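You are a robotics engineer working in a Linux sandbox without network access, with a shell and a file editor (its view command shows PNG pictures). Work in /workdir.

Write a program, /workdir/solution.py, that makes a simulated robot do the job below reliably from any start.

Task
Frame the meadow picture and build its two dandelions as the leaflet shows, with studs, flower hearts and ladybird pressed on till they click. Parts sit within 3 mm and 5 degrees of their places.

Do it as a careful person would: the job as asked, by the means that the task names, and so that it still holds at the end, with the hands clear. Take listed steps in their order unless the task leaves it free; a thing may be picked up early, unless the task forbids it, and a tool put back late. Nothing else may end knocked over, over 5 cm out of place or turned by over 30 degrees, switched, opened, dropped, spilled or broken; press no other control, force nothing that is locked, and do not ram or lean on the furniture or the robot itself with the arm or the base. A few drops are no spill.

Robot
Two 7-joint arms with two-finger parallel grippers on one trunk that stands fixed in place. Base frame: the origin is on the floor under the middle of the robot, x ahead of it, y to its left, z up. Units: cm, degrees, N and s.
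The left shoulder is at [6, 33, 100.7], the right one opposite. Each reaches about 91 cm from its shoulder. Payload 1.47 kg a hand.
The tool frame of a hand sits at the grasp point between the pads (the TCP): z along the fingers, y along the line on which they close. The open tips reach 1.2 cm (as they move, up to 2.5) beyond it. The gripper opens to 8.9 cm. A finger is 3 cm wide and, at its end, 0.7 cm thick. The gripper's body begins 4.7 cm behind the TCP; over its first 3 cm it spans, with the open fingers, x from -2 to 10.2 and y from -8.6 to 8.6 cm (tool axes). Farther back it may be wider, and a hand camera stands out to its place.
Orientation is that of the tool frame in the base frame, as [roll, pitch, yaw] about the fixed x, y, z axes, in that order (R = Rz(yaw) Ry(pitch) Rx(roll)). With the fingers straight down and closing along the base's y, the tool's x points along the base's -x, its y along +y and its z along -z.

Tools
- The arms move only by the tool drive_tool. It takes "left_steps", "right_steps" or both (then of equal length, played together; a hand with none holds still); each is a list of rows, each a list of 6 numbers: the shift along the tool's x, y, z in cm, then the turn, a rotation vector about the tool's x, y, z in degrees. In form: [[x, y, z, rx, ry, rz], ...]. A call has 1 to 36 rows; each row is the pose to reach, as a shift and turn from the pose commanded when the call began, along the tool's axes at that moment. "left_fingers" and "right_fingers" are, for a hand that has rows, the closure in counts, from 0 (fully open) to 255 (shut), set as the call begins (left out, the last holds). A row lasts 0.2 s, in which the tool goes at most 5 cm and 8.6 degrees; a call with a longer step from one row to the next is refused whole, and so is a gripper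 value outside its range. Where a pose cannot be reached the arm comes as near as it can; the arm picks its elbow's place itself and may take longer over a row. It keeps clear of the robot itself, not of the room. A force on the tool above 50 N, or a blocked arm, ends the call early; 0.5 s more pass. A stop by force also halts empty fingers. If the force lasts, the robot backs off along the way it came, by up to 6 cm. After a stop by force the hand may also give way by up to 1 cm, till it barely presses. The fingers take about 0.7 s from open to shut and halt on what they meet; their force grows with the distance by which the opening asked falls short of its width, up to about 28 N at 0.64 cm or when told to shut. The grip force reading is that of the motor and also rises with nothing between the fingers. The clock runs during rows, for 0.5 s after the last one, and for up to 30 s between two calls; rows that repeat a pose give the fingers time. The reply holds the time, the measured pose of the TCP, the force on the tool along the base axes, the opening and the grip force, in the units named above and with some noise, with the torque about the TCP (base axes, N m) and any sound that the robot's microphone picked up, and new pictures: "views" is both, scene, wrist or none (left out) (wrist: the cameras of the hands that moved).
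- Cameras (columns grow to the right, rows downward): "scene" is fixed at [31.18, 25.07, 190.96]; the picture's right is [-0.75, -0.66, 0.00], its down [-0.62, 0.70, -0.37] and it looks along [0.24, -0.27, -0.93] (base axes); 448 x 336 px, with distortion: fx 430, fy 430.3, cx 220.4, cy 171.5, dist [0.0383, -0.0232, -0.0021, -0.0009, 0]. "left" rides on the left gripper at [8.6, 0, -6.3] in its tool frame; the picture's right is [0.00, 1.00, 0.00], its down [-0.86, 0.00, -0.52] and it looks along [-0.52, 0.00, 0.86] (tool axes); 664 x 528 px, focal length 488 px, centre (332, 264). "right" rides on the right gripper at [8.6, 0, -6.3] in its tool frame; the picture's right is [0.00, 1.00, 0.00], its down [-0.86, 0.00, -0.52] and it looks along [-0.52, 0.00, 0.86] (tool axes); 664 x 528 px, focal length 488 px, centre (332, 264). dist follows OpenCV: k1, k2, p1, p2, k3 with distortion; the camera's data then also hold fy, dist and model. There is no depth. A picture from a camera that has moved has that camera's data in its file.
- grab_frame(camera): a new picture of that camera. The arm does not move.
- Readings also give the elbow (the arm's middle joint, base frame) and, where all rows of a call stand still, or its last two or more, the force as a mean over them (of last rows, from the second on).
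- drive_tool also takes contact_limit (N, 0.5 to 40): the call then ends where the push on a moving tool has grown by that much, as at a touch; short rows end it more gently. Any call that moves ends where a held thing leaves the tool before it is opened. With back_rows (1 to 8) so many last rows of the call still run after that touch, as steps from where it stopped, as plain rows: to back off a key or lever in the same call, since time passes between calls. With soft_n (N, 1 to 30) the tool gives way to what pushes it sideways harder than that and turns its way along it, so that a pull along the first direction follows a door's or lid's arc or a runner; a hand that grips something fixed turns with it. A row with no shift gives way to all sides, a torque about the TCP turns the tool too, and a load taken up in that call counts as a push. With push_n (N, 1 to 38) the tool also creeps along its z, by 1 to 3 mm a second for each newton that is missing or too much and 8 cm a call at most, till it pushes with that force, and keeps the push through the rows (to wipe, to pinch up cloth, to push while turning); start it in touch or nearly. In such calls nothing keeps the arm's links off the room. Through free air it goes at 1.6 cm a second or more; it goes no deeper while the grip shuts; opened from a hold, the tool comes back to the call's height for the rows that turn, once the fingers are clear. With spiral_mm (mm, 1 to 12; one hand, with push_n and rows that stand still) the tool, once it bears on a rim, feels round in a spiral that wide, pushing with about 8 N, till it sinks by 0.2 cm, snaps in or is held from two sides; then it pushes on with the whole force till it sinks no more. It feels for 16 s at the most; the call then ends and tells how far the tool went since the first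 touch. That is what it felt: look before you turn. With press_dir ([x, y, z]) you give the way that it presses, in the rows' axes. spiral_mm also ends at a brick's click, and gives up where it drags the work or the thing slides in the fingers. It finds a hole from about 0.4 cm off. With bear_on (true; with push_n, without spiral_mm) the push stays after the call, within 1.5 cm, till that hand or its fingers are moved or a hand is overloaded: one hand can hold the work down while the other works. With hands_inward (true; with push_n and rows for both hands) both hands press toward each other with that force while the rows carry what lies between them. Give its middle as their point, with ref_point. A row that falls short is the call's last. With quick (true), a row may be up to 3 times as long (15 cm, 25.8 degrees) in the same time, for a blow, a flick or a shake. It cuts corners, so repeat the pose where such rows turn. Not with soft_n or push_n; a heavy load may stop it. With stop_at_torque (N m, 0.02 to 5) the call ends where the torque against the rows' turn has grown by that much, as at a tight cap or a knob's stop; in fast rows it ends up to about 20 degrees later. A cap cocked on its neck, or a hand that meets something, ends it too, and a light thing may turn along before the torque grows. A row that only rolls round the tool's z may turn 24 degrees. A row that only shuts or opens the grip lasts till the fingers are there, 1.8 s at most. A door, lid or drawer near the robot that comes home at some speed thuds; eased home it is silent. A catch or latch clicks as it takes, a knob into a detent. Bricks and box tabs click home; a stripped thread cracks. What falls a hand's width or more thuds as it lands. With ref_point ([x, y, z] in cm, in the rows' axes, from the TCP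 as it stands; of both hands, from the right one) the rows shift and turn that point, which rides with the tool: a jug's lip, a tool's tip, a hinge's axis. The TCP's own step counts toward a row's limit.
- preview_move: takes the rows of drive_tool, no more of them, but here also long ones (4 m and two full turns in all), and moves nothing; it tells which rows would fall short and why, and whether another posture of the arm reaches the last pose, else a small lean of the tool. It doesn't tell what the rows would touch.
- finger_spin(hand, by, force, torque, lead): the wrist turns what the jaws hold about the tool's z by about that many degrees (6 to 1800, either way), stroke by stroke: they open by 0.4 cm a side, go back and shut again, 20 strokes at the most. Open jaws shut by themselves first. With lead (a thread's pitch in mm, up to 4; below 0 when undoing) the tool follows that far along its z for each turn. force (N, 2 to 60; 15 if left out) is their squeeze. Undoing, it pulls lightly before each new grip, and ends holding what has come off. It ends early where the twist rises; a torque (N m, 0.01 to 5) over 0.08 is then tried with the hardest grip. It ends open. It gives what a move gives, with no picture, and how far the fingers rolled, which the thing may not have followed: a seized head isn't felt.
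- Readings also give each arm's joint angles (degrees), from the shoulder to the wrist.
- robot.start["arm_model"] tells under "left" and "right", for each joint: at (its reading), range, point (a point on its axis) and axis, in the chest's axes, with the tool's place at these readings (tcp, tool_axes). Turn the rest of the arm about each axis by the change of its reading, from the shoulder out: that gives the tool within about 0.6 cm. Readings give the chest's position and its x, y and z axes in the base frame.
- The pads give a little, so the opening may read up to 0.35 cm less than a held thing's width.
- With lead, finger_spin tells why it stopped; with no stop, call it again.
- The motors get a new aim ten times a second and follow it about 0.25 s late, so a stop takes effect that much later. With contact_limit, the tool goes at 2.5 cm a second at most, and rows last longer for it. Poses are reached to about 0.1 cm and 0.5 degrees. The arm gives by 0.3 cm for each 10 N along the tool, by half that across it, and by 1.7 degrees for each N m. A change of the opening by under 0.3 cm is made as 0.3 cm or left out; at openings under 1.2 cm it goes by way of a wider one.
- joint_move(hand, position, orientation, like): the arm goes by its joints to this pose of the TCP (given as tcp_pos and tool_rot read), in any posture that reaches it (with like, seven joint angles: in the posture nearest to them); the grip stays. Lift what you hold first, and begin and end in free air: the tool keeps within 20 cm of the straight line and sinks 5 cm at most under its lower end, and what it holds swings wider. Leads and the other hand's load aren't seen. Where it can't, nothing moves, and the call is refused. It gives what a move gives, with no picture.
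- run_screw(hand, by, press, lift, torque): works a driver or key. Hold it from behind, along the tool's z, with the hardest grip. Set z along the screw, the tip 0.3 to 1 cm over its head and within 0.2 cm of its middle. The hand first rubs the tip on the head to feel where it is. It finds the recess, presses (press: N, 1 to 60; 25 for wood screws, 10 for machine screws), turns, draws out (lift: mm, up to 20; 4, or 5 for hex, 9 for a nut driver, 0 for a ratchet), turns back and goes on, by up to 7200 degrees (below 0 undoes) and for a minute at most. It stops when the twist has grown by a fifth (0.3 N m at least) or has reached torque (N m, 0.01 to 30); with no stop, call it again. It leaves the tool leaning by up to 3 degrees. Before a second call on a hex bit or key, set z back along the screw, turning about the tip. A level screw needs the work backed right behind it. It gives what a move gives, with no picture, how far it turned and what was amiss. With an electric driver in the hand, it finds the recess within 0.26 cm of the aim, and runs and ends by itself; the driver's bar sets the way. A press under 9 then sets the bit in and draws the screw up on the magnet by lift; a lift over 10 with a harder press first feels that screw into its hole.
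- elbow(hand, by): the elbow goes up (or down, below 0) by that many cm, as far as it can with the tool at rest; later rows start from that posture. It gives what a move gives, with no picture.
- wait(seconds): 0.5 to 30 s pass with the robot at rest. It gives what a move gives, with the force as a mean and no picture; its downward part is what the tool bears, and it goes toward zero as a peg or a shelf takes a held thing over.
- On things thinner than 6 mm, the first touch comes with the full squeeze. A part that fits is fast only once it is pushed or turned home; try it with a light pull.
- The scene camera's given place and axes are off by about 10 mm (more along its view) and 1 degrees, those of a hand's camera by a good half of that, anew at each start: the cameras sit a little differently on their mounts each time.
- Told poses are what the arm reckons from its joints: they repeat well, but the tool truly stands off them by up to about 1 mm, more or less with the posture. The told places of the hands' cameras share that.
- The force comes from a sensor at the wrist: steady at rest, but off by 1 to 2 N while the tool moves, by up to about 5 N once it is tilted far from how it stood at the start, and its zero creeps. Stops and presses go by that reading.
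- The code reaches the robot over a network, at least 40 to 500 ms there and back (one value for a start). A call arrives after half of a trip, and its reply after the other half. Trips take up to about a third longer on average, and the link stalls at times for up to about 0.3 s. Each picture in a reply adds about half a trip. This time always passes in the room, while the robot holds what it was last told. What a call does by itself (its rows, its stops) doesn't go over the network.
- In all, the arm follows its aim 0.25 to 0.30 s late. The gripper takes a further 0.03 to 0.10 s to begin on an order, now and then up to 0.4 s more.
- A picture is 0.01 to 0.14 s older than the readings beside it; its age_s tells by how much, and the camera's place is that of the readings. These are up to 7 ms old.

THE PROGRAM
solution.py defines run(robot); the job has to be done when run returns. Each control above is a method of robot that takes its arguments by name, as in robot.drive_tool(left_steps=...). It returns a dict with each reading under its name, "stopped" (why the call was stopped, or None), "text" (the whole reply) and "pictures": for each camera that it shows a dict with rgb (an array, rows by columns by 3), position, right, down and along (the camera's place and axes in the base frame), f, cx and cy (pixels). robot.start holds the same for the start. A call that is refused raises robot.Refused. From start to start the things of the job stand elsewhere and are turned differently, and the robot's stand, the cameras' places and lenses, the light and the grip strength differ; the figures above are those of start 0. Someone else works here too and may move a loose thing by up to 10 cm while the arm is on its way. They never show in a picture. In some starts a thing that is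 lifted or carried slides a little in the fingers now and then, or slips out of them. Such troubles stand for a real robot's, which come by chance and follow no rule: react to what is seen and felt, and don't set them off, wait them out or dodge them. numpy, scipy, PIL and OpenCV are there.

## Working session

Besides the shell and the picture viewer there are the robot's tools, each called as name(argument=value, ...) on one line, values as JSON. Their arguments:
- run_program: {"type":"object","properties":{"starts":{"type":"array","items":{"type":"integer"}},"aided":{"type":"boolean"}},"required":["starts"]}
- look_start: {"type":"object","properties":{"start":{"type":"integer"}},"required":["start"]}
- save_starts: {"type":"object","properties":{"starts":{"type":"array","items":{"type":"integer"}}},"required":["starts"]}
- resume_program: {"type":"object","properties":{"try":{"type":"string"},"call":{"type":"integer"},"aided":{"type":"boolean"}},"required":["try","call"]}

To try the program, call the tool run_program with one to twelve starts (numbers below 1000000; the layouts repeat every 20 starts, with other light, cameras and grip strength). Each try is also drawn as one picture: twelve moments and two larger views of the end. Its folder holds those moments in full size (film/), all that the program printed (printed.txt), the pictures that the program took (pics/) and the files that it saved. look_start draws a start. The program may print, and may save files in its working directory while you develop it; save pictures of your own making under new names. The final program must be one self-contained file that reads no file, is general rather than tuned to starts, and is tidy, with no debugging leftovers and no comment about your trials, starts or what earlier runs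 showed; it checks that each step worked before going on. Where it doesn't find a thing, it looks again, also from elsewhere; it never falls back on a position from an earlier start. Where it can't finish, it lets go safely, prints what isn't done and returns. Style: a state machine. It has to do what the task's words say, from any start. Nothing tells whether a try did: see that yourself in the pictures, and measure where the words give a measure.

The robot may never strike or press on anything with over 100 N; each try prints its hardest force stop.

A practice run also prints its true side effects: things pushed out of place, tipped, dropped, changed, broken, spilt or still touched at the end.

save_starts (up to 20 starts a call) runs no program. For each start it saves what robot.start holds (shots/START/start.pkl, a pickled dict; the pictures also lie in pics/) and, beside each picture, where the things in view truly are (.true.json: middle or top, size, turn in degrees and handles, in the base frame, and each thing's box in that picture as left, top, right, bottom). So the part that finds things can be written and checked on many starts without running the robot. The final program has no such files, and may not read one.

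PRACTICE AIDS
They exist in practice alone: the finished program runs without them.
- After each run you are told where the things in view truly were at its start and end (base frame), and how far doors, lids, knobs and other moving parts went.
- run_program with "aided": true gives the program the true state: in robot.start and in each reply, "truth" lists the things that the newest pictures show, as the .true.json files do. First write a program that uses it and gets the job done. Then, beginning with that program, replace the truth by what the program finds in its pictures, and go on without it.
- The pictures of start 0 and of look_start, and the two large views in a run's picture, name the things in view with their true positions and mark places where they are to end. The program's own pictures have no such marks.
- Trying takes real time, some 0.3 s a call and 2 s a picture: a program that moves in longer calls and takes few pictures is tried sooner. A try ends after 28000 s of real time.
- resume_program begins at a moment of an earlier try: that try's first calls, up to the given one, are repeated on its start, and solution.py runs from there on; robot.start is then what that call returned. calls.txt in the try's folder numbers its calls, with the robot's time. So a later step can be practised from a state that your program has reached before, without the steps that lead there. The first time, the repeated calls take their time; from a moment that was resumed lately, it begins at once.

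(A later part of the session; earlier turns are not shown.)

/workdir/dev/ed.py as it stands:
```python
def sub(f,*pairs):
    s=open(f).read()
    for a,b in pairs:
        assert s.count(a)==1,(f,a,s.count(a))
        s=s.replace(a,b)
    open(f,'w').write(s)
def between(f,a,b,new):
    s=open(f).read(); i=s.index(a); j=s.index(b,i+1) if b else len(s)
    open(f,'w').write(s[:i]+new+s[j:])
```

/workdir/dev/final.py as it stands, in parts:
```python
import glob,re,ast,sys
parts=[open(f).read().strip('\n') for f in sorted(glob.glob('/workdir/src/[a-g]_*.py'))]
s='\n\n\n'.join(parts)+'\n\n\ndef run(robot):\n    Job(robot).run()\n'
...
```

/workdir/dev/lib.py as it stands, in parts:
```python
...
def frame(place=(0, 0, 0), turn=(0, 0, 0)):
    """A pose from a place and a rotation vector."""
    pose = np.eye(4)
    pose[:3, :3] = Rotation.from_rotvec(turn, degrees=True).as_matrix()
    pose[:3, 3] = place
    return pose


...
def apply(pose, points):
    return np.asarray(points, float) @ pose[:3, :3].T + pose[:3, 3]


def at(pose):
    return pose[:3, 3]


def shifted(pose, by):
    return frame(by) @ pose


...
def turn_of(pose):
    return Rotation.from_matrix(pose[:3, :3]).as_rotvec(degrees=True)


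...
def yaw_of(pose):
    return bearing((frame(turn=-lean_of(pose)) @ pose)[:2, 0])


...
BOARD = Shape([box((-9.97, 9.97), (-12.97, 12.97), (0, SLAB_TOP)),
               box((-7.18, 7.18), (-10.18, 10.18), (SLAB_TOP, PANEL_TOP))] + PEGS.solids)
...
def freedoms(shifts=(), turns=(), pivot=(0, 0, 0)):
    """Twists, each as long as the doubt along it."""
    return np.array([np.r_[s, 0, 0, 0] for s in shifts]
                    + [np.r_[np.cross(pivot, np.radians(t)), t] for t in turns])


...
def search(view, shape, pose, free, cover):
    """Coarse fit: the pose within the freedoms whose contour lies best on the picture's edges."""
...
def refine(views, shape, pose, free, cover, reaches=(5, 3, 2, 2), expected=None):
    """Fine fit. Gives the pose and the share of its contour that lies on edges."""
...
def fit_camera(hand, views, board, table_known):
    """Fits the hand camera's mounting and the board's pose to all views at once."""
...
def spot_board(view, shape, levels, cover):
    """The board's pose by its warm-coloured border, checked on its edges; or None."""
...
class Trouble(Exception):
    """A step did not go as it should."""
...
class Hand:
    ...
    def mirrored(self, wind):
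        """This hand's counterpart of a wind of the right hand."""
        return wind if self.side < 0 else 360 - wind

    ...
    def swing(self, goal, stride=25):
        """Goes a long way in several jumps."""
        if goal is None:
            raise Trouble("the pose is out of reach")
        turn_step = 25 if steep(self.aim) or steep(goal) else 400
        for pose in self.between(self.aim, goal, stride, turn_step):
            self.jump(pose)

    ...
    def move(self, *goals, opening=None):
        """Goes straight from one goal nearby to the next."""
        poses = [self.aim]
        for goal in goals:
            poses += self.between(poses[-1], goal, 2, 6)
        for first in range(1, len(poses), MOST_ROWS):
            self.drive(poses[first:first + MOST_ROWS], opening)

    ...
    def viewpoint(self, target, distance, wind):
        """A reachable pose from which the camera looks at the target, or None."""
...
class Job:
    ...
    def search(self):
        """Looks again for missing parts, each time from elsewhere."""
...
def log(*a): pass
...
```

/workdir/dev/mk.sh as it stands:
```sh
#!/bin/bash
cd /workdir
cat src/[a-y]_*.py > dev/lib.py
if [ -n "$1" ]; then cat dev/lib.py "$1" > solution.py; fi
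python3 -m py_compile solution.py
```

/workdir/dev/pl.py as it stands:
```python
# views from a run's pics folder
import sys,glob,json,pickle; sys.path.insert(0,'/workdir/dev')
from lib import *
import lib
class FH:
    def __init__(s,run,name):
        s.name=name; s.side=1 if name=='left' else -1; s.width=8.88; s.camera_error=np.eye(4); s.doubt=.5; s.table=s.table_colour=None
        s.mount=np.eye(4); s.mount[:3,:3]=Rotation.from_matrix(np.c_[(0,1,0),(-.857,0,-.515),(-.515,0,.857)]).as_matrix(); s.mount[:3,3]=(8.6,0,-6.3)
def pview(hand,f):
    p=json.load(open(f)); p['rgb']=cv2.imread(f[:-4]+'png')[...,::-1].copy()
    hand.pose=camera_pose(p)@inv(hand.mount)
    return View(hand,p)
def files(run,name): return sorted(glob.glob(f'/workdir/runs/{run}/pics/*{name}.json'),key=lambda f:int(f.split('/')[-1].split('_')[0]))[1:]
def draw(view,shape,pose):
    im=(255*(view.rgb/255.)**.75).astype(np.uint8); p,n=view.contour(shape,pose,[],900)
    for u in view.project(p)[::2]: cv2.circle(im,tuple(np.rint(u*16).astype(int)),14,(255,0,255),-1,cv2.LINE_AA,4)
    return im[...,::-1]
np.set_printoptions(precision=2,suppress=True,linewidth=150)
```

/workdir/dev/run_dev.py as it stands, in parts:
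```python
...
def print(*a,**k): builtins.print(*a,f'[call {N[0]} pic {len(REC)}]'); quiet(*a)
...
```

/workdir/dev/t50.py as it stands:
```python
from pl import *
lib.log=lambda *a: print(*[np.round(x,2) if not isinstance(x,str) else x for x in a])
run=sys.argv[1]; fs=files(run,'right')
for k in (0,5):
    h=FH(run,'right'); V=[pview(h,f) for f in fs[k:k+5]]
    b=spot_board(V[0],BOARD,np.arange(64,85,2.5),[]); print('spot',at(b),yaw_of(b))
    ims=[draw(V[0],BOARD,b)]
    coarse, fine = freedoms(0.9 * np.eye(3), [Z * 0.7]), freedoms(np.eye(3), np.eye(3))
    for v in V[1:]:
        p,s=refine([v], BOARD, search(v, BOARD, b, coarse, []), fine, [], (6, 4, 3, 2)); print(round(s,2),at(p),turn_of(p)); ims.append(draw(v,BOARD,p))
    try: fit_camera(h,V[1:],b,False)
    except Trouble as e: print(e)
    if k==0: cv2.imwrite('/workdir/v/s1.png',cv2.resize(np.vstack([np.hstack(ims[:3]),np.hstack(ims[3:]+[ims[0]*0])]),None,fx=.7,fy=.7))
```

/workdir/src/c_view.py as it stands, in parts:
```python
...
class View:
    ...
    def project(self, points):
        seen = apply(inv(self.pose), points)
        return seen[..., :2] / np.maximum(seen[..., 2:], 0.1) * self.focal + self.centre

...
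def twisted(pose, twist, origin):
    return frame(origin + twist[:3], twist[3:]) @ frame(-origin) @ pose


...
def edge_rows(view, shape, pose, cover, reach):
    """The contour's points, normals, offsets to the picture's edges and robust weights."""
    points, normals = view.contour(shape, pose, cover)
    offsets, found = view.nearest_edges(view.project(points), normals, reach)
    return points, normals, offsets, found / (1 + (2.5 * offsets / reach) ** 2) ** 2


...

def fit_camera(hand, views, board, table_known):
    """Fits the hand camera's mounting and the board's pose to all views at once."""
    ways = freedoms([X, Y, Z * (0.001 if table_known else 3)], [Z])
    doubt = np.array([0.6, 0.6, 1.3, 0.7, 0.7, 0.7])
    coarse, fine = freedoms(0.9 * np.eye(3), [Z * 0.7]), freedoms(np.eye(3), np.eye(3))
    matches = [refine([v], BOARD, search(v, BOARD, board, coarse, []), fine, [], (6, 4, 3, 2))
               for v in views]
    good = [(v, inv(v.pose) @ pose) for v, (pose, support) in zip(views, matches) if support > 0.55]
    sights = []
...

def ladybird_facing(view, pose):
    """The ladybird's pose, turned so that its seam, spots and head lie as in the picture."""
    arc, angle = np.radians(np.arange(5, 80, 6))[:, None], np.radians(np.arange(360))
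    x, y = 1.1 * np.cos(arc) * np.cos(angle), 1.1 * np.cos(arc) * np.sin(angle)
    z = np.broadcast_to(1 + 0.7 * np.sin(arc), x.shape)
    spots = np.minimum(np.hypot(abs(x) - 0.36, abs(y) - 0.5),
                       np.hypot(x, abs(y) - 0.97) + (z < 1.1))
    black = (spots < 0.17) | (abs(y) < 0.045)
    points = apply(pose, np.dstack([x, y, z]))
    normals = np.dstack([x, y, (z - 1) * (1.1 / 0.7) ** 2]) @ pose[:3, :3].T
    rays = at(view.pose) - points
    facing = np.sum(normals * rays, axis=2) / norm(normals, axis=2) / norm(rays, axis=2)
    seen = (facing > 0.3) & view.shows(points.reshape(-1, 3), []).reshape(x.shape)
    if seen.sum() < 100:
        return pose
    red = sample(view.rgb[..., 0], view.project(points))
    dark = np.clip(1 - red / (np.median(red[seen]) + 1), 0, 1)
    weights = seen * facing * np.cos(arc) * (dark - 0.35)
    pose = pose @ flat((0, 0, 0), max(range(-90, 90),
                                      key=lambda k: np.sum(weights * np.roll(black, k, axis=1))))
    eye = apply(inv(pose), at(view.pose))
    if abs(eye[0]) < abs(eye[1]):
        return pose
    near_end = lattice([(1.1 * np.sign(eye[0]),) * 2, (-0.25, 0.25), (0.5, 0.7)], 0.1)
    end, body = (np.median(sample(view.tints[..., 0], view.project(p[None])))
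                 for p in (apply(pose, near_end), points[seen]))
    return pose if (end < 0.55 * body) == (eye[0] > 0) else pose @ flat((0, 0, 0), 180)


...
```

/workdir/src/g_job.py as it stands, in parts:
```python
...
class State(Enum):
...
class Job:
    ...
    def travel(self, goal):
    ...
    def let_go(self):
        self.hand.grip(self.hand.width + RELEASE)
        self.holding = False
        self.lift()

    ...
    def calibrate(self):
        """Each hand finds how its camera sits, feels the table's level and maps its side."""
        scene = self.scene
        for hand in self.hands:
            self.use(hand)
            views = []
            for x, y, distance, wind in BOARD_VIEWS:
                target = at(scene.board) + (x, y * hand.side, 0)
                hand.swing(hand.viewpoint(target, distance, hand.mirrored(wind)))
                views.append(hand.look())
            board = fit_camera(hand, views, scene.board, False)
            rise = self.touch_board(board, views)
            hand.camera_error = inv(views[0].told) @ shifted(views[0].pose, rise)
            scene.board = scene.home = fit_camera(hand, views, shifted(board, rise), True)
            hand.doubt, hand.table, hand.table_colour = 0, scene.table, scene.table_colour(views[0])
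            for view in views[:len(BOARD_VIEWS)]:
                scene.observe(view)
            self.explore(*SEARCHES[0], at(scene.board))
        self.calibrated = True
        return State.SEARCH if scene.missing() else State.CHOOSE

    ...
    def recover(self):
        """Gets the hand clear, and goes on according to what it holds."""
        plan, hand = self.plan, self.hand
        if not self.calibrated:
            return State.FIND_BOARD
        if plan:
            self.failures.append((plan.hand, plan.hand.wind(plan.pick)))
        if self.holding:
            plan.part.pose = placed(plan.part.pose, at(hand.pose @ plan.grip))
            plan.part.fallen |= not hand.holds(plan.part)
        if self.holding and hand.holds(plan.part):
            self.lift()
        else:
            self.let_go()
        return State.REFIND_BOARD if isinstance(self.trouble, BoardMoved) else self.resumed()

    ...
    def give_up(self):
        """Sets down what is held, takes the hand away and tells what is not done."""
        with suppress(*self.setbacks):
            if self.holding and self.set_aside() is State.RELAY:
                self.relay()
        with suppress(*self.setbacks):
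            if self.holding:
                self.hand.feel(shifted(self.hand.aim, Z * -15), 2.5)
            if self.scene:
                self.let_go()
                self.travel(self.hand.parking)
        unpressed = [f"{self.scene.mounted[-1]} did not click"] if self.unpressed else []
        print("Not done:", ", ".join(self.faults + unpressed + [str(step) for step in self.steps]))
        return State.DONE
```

View /workdir/v/s1.png

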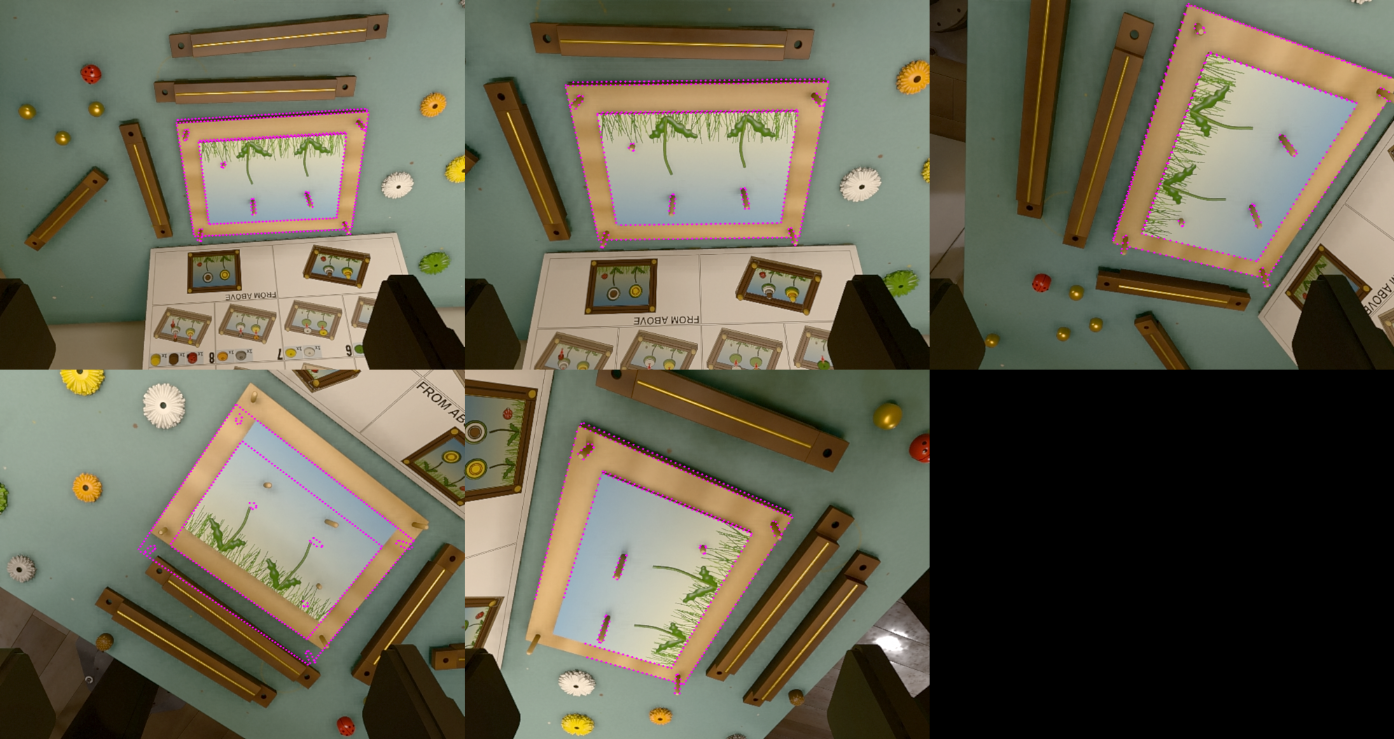

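```bash
cd /workdir && ls runs | tr '\n' ' '; cat > dev/t51.py <<'EOF'
from pl import *
import time
lib.log=lambda *a: None
coarse, fine = freedoms(0.9 * np.eye(3), [Z * 0.7]), freedoms(np.eye(3), np.eye(3))
for run in sorted(sum((glob.glob('/workdir/runs/'+a) for a in sys.argv[1:]),[])):
    run=run.split('/')[-1]; out=[]
    h=FH(run,'right'); V=[pview(h,f) for f in files(run,'right')[:5]]
    b=spot_board(V[0],BOARD,np.arange(64,85,2.5),[])
    for name,W in (('right',V[1:]),('left',None)):
        if W is None: h=FH(run,name); W=[pview(h,f) for f in files(run,name)[:4]]
        R=[refine([v], BOARD, search(v, BOARD, b, coarse, []), fine, [], (6, 4, 3, 2)) for v in W]
        out.append(np.array([s for p,s in R])); out.append(max(norm((at(p)-at(b))[:2]) for p,s in R).round(1))
        try: b=fit_camera(h,W,b,False); out+= [at(h.camera_error),turn_of(h.camera_error)]
        except Trouble as e: out.append('BAD'); break
    print(run,*out,flush=True)
EOF
export OMP_NUM_THREADS=1 OPENBLAS_NUM_THREADS=1; (python3 dev/t51.py '038*' '039*' '042*' > /tmp/a.txt 2>&1 & python3 dev/t51.py '043*' '044*' > /tmp/b.txt 2>&1; wait); cat /tmp/a.txt /tmp/b.txt
```

```text
020_start0 021_start0 021_start1 021_start3 022_start0 022_start1 022_start2 022_start4 022_start5 022_start6 023_start0 023_start10 023_start11 023_start12 023_start13 023_start14 023_start15 023_start2 023_start3 023_start7 023_start8 023_start9 024_start14 025_start10 025_start12 025_start15 025_start16 025_start17 025_start18 025_start19 025_start3 026_start12 027_start14 028_start15 029_start15 030_start14 031_start14 032_start14 033_start0 033_start10 033_start12 033_start16 033_start17 033_start19 033_start3 033_start9 034_start1 034_start2 034_start3 034_start4 034_start5 034_start6 035_start11 035_start13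 035_start14 035_start15 035_start18 035_start7 035_start8 035_start9 036_start1 036_start11 036_start14 036_start4 036_start6 036_start9 037_start11 037_start13 037_start18 037_start2 037_start5 037_start7 038_start20 038_start21 038_start22 038_start23 038_start24 038_start25 038_start26 038_start27 039_start28 039_start29 039_start30 039_start31 039_start32 039_start33 039_start34 039_start35 040_start35 041_start35 042_start36 042_start37 042_start38 042_start39 042_start43 042_start48 042_start49 042_start55 043_start60 043_start61 043_start62 043_start63 043_start64 043_start65 043_start66 043_start67 044_start68 044_start69 044_start70 044_start71 044_start72 044_start73 044_start74 044_start75 038_start20 [0.98 0.98 0.99 0.99] 1.4 [-0.75  0.37  0.48] [ 0.06  0.18 -0.01] [0.98 0.91 0.99 0.96] 0.7 [0.32 0.15 0.57] [0.01 0.11 0.52]
038_start21 [0.97 0.94 0.99 1.  ] 1.1 [-0.07  0.65 -0.49] [-0.25  0.06 -0.21] [0.97 0.99 0.98 0.99] 0.5 [ 0.01  0.26 -0.59] [ 0.56  0.46 -0.24]
038_start22 [0.99 0.96 0.99 0.93] 0.9 [-0.01 -0.34  1.06] [-0.29 -0.17  0.35] [1.   0.95 0.98 0.9 ] 0.5 [-0.06  0.04  0.16] [-0.35 -0.17 -0.36]
038_start23 [0.99 0.96 0.99 0.98] 1.1 [ 0.27 -0.05  0.13] [0.49 0.15 0.1 ] [0.97 0.9  0.99 0.92] 1.4 [0.14 0.54 0.15] [-0.7   0.32  0.04]
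038_start24 [1.   0.97 0.99 0.99] 2.5 [-0.33  0.42  0.31] [-0.75 -0.67 -0.94] [1.   0.93 0.99 0.88] 0.8 [-0.13  0.07 -0.02] [-0.16 -0.6   0.28]
038_start25 [0.96 0.89 0.99 0.98] 1.9 [-0.65 -0.06  0.16] [-0.04 -0.42 -0.14] [0.94 0.94 0.98 0.97] 0.4 [ 0.23 -0.06  0.94] [ 0.3   0.04 -0.31]
038_start26 [0.97 0.96 0.99 0.99] 1.2 [-0.32  0.14  0.94] [-0.08  0.17 -0.15] [0.98 0.99 0.98 0.99] 1.2 [-0.45  0.63 -0.85] [-0.86 -0.22  0.05]
038_start27 [0.99 0.93 1.   0.99] 1.0 [ 0.05  0.2  -1.35] [0.09 0.18 0.08] [0.98 1.   0.99 0.99] 0.5 [ 0.08  0.05 -0.43] [ 0.13 -0.11  0.74]
039_start28 [0.99 0.91 0.98 0.87] 1.6 [-0.56 -0.14  0.07] [ 0.44 -0.21 -0.26] [0.98 0.99 0.98 0.97] 0.7 [ 0.08  0.23 -0.23] [-0.59 -0.05 -0.06]
039_start29 [0.96 0.97 0.98 0.99] 1.0 [-0.18  0.72 -0.32] [0.09 0.05 0.29] [0.97 0.92 0.99 0.99] 1.0 [0.42 0.19 0.85] [ 0.   -0.77 -0.42]
039_start30 [0.98 0.87 0.99 0.98] 2.2 [-0.29 -0.5  -0.79] [ 0.02 -0.69 -0.23] [0.97 1.   0.99 0.99] 0.5 [ 0.32  0.86 -0.44] [ 0.27 -0.3   0.49]
039_start31 [0.98 0.93 0.99 0.99] 0.3 [ 0.39 -0.13 -0.36] [-0.5  -0.42  0.25] [0.98 0.96 0.98 0.99] 0.3 [ 0.26  0.33 -0.21] [ 0.25 -0.33  0.71]
039_start32 [0.97 0.96 0.99 0.99] 2.2 [0.61 0.14 1.65] [-0.01  0.2   0.35] [0.98 0.96 0.99 0.91] 0.8 [-0.55 -0.23  0.82] [-0.06  0.02  0.57]
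039_start33 [0.98 0.99 0.99 0.98] 1.2 [ 0.35 -0.01  0.17] [0.35 0.28 0.09] [0.98 0.86 0.99 0.99] 0.3 [ 0.04 -0.26  0.05] [-0.47 -0.02  0.05]
039_start34 [0.97 0.95 0.98 0.99] 0.5 [-0.34  0.44 -0.91] [-0.14  0.08  0.07] [0.94 0.93 0.98 0.99] 0.6 [-0.19 -0.11  0.42] [-0.65  0.19  0.08]
039_start35 [0.97 0.99 0.99 0.99] 1.7 [0.35 0.59 0.1 ] [0.08 0.36 0.14] [0.96 0.87 0.99 0.99] 0.3 [ 0.15 -0.4   0.18] [-0.29 -0.08 -0.22]
042_start36 [0.96 1.   0.99 0.99] 0.6 [-0.18  0.48  1.07] [0.83 0.16 0.47] [0.96 0.95 0.98 1.  ] 0.7 [ 0.37 -0.04  0.68] [ 0.54  0.16 -0.12]
042_start37 [0.99 0.92 0.98 0.99] 1.3 [-0.32  0.64 -0.45] [ 0.2  -0.4  -0.21] [0.98 0.97 0.99 1.  ] 0.5 [ 0.18  0.03 -0.15] [-0.16 -0.11 -0.13]
042_start38 [0.95 0.98 0.98 0.99] 0.8 [ 0.09 -0.03 -0.47] [-0.58  0.23  0.35] [0.97 0.91 0.98 0.99] 1.1 [ 0.04 -0.46 -0.39] [0.08 0.67 0.31]
042_start39 [0.96 0.94 0.99 0.99] 1.3 [0.16 0.36 0.23] [-0.14  0.29  0.13] [0.98 0.95 0.99 0.99] 0.4 [ 0.32 -0.2  -0.23] [-0.32 -0.32  0.15]
042_start43 [0.97 0.92 0.99 0.99] 0.6 [-0.04  0.28 -0.39] [ 0.19  0.4  -0.31] [0.99 0.88 0.98 0.89] 1.0 [0.38 0.27 0.19] [-0.01  0.64  0.22]
042_start48 [0.97 0.93 0.98 0.98] 0.9 [-0.53  0.39  0.81] [0.27 0.64 0.09] [0.99 0.87 0.99 0.99] 1.7 [ 0.72 -1.05 -0.01] [0.38 0.33 0.33]
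042_start49 [0.99 0.93 0.99 0.99] 2.5 [ 0.05 -0.45 -0.93] [ 0.62 -0.51 -0.33] [0.98 0.93 0.99 0.98] 1.1 [-0.32 -0.97 -0.46] [-0.5  -0.28 -0.33]
042_start55 [0.94 0.99 0.99 0.99] 1.3 [-0.64  0.46 -0.02] [-0.05  0.15  0.01] [0.97 0.99 0.99 0.98] 0.8 [0.45 0.32 0.68] [ 0.25 -0.03 -0.06]
043_start60 [0.97 0.94 0.98 0.99] 1.9 [-0.41 -0.59 -1.07] [ 0.03  0.63 -0.67] [0.99 0.93 0.98 0.92] 0.6 [ 0.17  0.06 -0.5 ] [-0.54 -0.38 -0.27]
043_start61 [0.99 0.91 0.99 0.99] 1.1 [-0.63  0.02 -0.64] [0.24 0.24 0.08] [0.99 0.93 0.99 0.99] 0.8 [ 0.46 -0.63 -0.13] [-0.14 -0.39  0.33]
043_start62 [0.99 0.98 0.99 0.9 ] 0.8 [-0.3   0.25  0.03] [-0.15  0.24 -0.38] [0.99 0.99 0.99 0.89] 0.9 [-0.47 -0.   -0.51] [-0.34 -0.12 -0.61]
043_start63 [0.98 0.89 0.99 0.99] 0.4 [ 0.01  0.06 -0.04] [ 0.1  -0.23  0.36] [0.99 0.89 0.99 0.91] 0.4 [0.46 0.26 0.09] [ 0.12 -0.37  0.83]
043_start64 [0.99 0.99 1.   0.89] 1.2 [-0.56 -0.03  0.6 ] [-0.18  0.06  0.22] [0.97 0.98 0.99 0.99] 1.9 [0.48 0.6  1.75] [-0.17  0.24 -0.23]
043_start65 [0.97 0.99 0.99 1.  ] 2.2 [0.04 0.09 0.72] [-1.07  0.13  0.22] [0.96 0.96 0.99 0.99] 0.7 [ 0.3  -0.16  1.19] [0.33 0.43 0.23]
043_start66 [0.99 0.95 0.98 0.98] 1.0 [ 0.12  0.31 -0.24] [-0.28  0.14  0.1 ] [0.97 1.   0.99 0.99] 0.4 [ 0.1   0.19 -0.57] [-0.41 -0.4  -0.07]
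043_start67 [0.95 0.98 0.98 0.99] 1.9 [0.43 0.1  0.45] [-0.12  0.6   0.08] [0.96 0.92 0.99 0.99] 0.9 [-0.2  -0.24 -0.66] [ 0.18 -0.1   0.07]
044_start68 [0.98 0.97 0.99 0.99] 0.4 [ 0.19  0.17 -0.36] [-0.21 -0.14  0.18] [0.95 0.96 0.99 0.99] 0.9 [ 0.59  0.21 -0.68] [-0.61 -0.11  0.27]
044_start69 [0.98 0.96 0.98 1.  ] 1.2 [ 0.3  -0.42  0.34] [0.02 0.34 0.21] [0.99 0.94 0.98 0.99] 0.5 [-0.15 -0.61  0.83] [ 0.28  0.13 -0.53]
044_start70 [0.95 0.93 0.99 0.99] 1.3 [-0.28 -0.04 -0.24] [ 0.42 -0.28 -0.16] [0.98 0.95 0.98 0.98] 0.4 [ 0.2  -0.34  1.39] [ 0.53 -0.03 -0.2 ]
044_start71 [0.99 0.87 0.99 0.98] 2.2 [-0.42  0.38  0.45] [ 0.1 -0.7 -0.4] [0.99 0.89 0.99 0.88] 1.7 [-0.69  0.62  1.85] [ 0.26  0.12 -0.01]
044_start72 [0.98 0.92 0.99 0.97] 1.1 [-0.02  0.02  0.44] [-0.09  0.57  0.14] [0.97 0.93 0.99 0.99] 0.6 [-0.01 -0.32  0.83] [-0.1  -0.21  0.52]
044_start73 [0.98 0.95 0.99 0.99] 1.0 [ 0.36 -0.26 -0.55] [ 0.01 -0.18 -0.13] [0.97 0.96 0.98 0.99] 1.4 [-0.15  0.73  0.03] [-0.79  0.21 -0.33]
044_start74 [0.95 0.96 0.99 1.  ] 0.2 [ 0.18  0.   -0.19] [-0.12 -0.12  0.33] [0.96 0.97 0.98 0.99] 0.7 [ 0.46 -0.06 -0.82] [-0.17 -0.15  0.35]
044_start75 [0.96 0.99 0.61 0.99] 2.9 BAD
```

```bash
cd /workdir && cat > dev/x1.py <<'EOF'
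from ed import *
import os; os.chdir('/workdir/src')
between('c_view.py','def fit_camera(','def ladybird_facing(','''def board_sight(view, board):
    """Points of the board's edges, and the lines on which the picture shows them; or None."""
    pose = search(view, BOARD, board, freedoms(0.9 * np.eye(3), [Z * 0.7]), [])
    pose, support = refine([view], BOARD, pose, freedoms(np.eye(3), np.eye(3)), [], (6, 4, 3, 2))
    if support < 0.75:
        return None
    points, normals, offsets, weights = edge_rows(view, BOARD, pose, [], 2)
    lines = np.sum(view.project(points) * normals, axis=1) + offsets
    return view, apply(inv(pose), points), normals, lines, weights


def adjust_camera(hand, sights, board, ways):
    """Fits the camera's mounting and the board's pose to the sights. Gives that and the misfits."""
    stiffness = 1 / np.array([0.6, 0.6, 1.3, 0.7, 0.7, 0.7, 1, 1, 1, 1]) ** 2
    for _ in range(7):
        error = np.r_[at(hand.camera_error), turn_of(hand.camera_error), np.zeros(4)]
        matrix, vector, misfits = np.diag(stiffness), -stiffness * error, []
        for view, points, normals, lines, weights in sights:
            points, axes = apply(board, points), view.pose[:3, :3].T
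            flow = np.vstack([-view.flow(points, freedoms(axes, axes), at(view.pose)),
                              view.flow(points, ways, at(board))])
            rates = np.sum(flow * normals, axis=2)
            offsets = lines - np.sum(view.project(points) * normals, axis=1)
            matrix += rates * weights @ rates.T
            vector += rates @ (weights * offsets)
            misfits.append(np.average(np.abs(offsets), weights=weights))
        step = np.linalg.solve(matrix, vector)
        hand.camera_error = hand.camera_error @ frame(step[:3], step[3:6])
        board = twisted(board, step[6:] @ ways, at(board))
    return board, misfits


def fit_camera(hand, views, board, table_known):
    """Calibrates the hand's camera on the board; pictures that fit badly at first get more tries."""
    ways = freedoms([X, Y, Z * (0.001 if table_known else 3)], [Z])
    sights = [None] * len(views)
    for _ in range(3):
        sights = [sight or board_sight(view, board) for view, sight in zip(views, sights)]
        board, misfits = adjust_camera(hand, list(filter(None, sights)), board, ways)
    log("cal", misfits, at(board), yaw_of(board), at(hand.camera_error))
    if len(misfits) < len(views) - 1 or max(misfits) > 1.2:
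        raise Trouble("the pictures of the board don't agree")
    return board


'''.replace("pictures that fit badly at first get more tries","pictures that don't fit are tried again"))
sub('g_job.py',
('''                hand.swing(hand.viewpoint(target, distance, hand.mirrored(wind)))
''','''                wind = hand.mirrored(wind - 12 * self.impasses)
                hand.swing(hand.viewpoint(target, distance, wind))
'''),
('''        self.calibrated = True
''','''        self.calibrated, self.effort, self.impasses = True, 0, 0
'''),
('''        if not self.calibrated:
            return State.FIND_BOARD
''','''        if not self.calibrated:
            self.impasses += 1
            return State.FIND_BOARD if self.impasses < 5 else State.GIVE_UP
'''),
('''            if self.scene:
                self.let_go()
                self.travel(self.hand.parking)
''','''            if self.calibrated:
                self.let_go()
                self.travel(self.hand.parking)
            else:
                self.hand.move(shifted(self.hand.aim, Z * 6))
'''))
EOF
python3 dev/x1.py && dev/mk.sh && cat > dev/t52.py <<'EOF'
# calibration under added camera errors: the true error is replaced by a random one of SCALE times the usual spread
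from pl import *
import time
lib.log=lambda *a: None
SCALE=float(sys.argv[1]); rng=np.random.default_rng(int(sys.argv[2])); n=bad=0
for run in sorted(sum((glob.glob('/workdir/runs/'+a) for a in sys.argv[3:]),[])):
    run=run.split('/')[-1]
    h=FH(run,'right'); V=[pview(h,f) for f in files(run,'right')[:5]]
    b0=fit_camera(h,V[1:],spot_board(V[0],BOARD,np.arange(64,85,2.5),[]),False)
    true=[v.pose for v in V]
    for k in range(3):
        E=frame(SCALE*rng.normal(size=3)*(.4,.42,.75),SCALE*rng.normal(size=3)*.38)
        h.camera_error=np.eye(4)
        for v,t in zip(V,true): v.told=t@inv(E)
        b=spot_board(V[0],BOARD,np.arange(64,85,2.5),[]); n+=1
        try:
            if b is None: raise Trouble('no spot')
            b=fit_camera(h,V[1:],b,False)
            if norm((at(b)-at(b0))[:2])>.3 or abs(at(b)[2]-at(b0)[2])>1: print(run,'off',at(b)-at(b0),at(E),turn_of(E))
        except Trouble as e: bad+=1; print(run,e,at(E),turn_of(E),flush=True)
print(bad,'of',n)
EOF
export OMP_NUM_THREADS=1 OPENBLAS_NUM_THREADS=1; python3 dev/t50.py 044_start75 | grep -v "^0"; time (python3 dev/t52.py 2 1 '038*' '039*' '042_start3*' > /tmp/a.txt 2>&1 & python3 dev/t52.py 2 2 '043*' '044*' '042_start[45]*' > /tmp/b.txt 2>&1; wait); cat /tmp/a.txt /tmp/b.txt
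```

```text
spot [65.03  0.56 74.87] 0.26988616803183657
cal [0.16 0.28 0.14 0.16] [66.61  1.46 73.94] -0.03 [ 0.75 -0.09  1.57]
spot [65.04  0.57 74.87] 0.2640315683793293
cal [0.15 0.3  0.13 0.18] [66.6   1.48 73.99] 0.13 [ 0.72 -0.07  1.52]
038_start26 the pictures of the board don't agree [ 1.22 -1.28 -3.7 ] [ 0.47  1.94 -0.76]
1 of 60
0 of 60
real	4m11.043s
user	8m15.133s
sys	0m1.066s
```

```bash
cd /workdir && python3 dev/final.py && cp solution.py v/final_2.py && python3 dev/end2.py '044_start6*' '044_start7[0-4]'
```

```text
undefined set() lines 2417 longest 100
```

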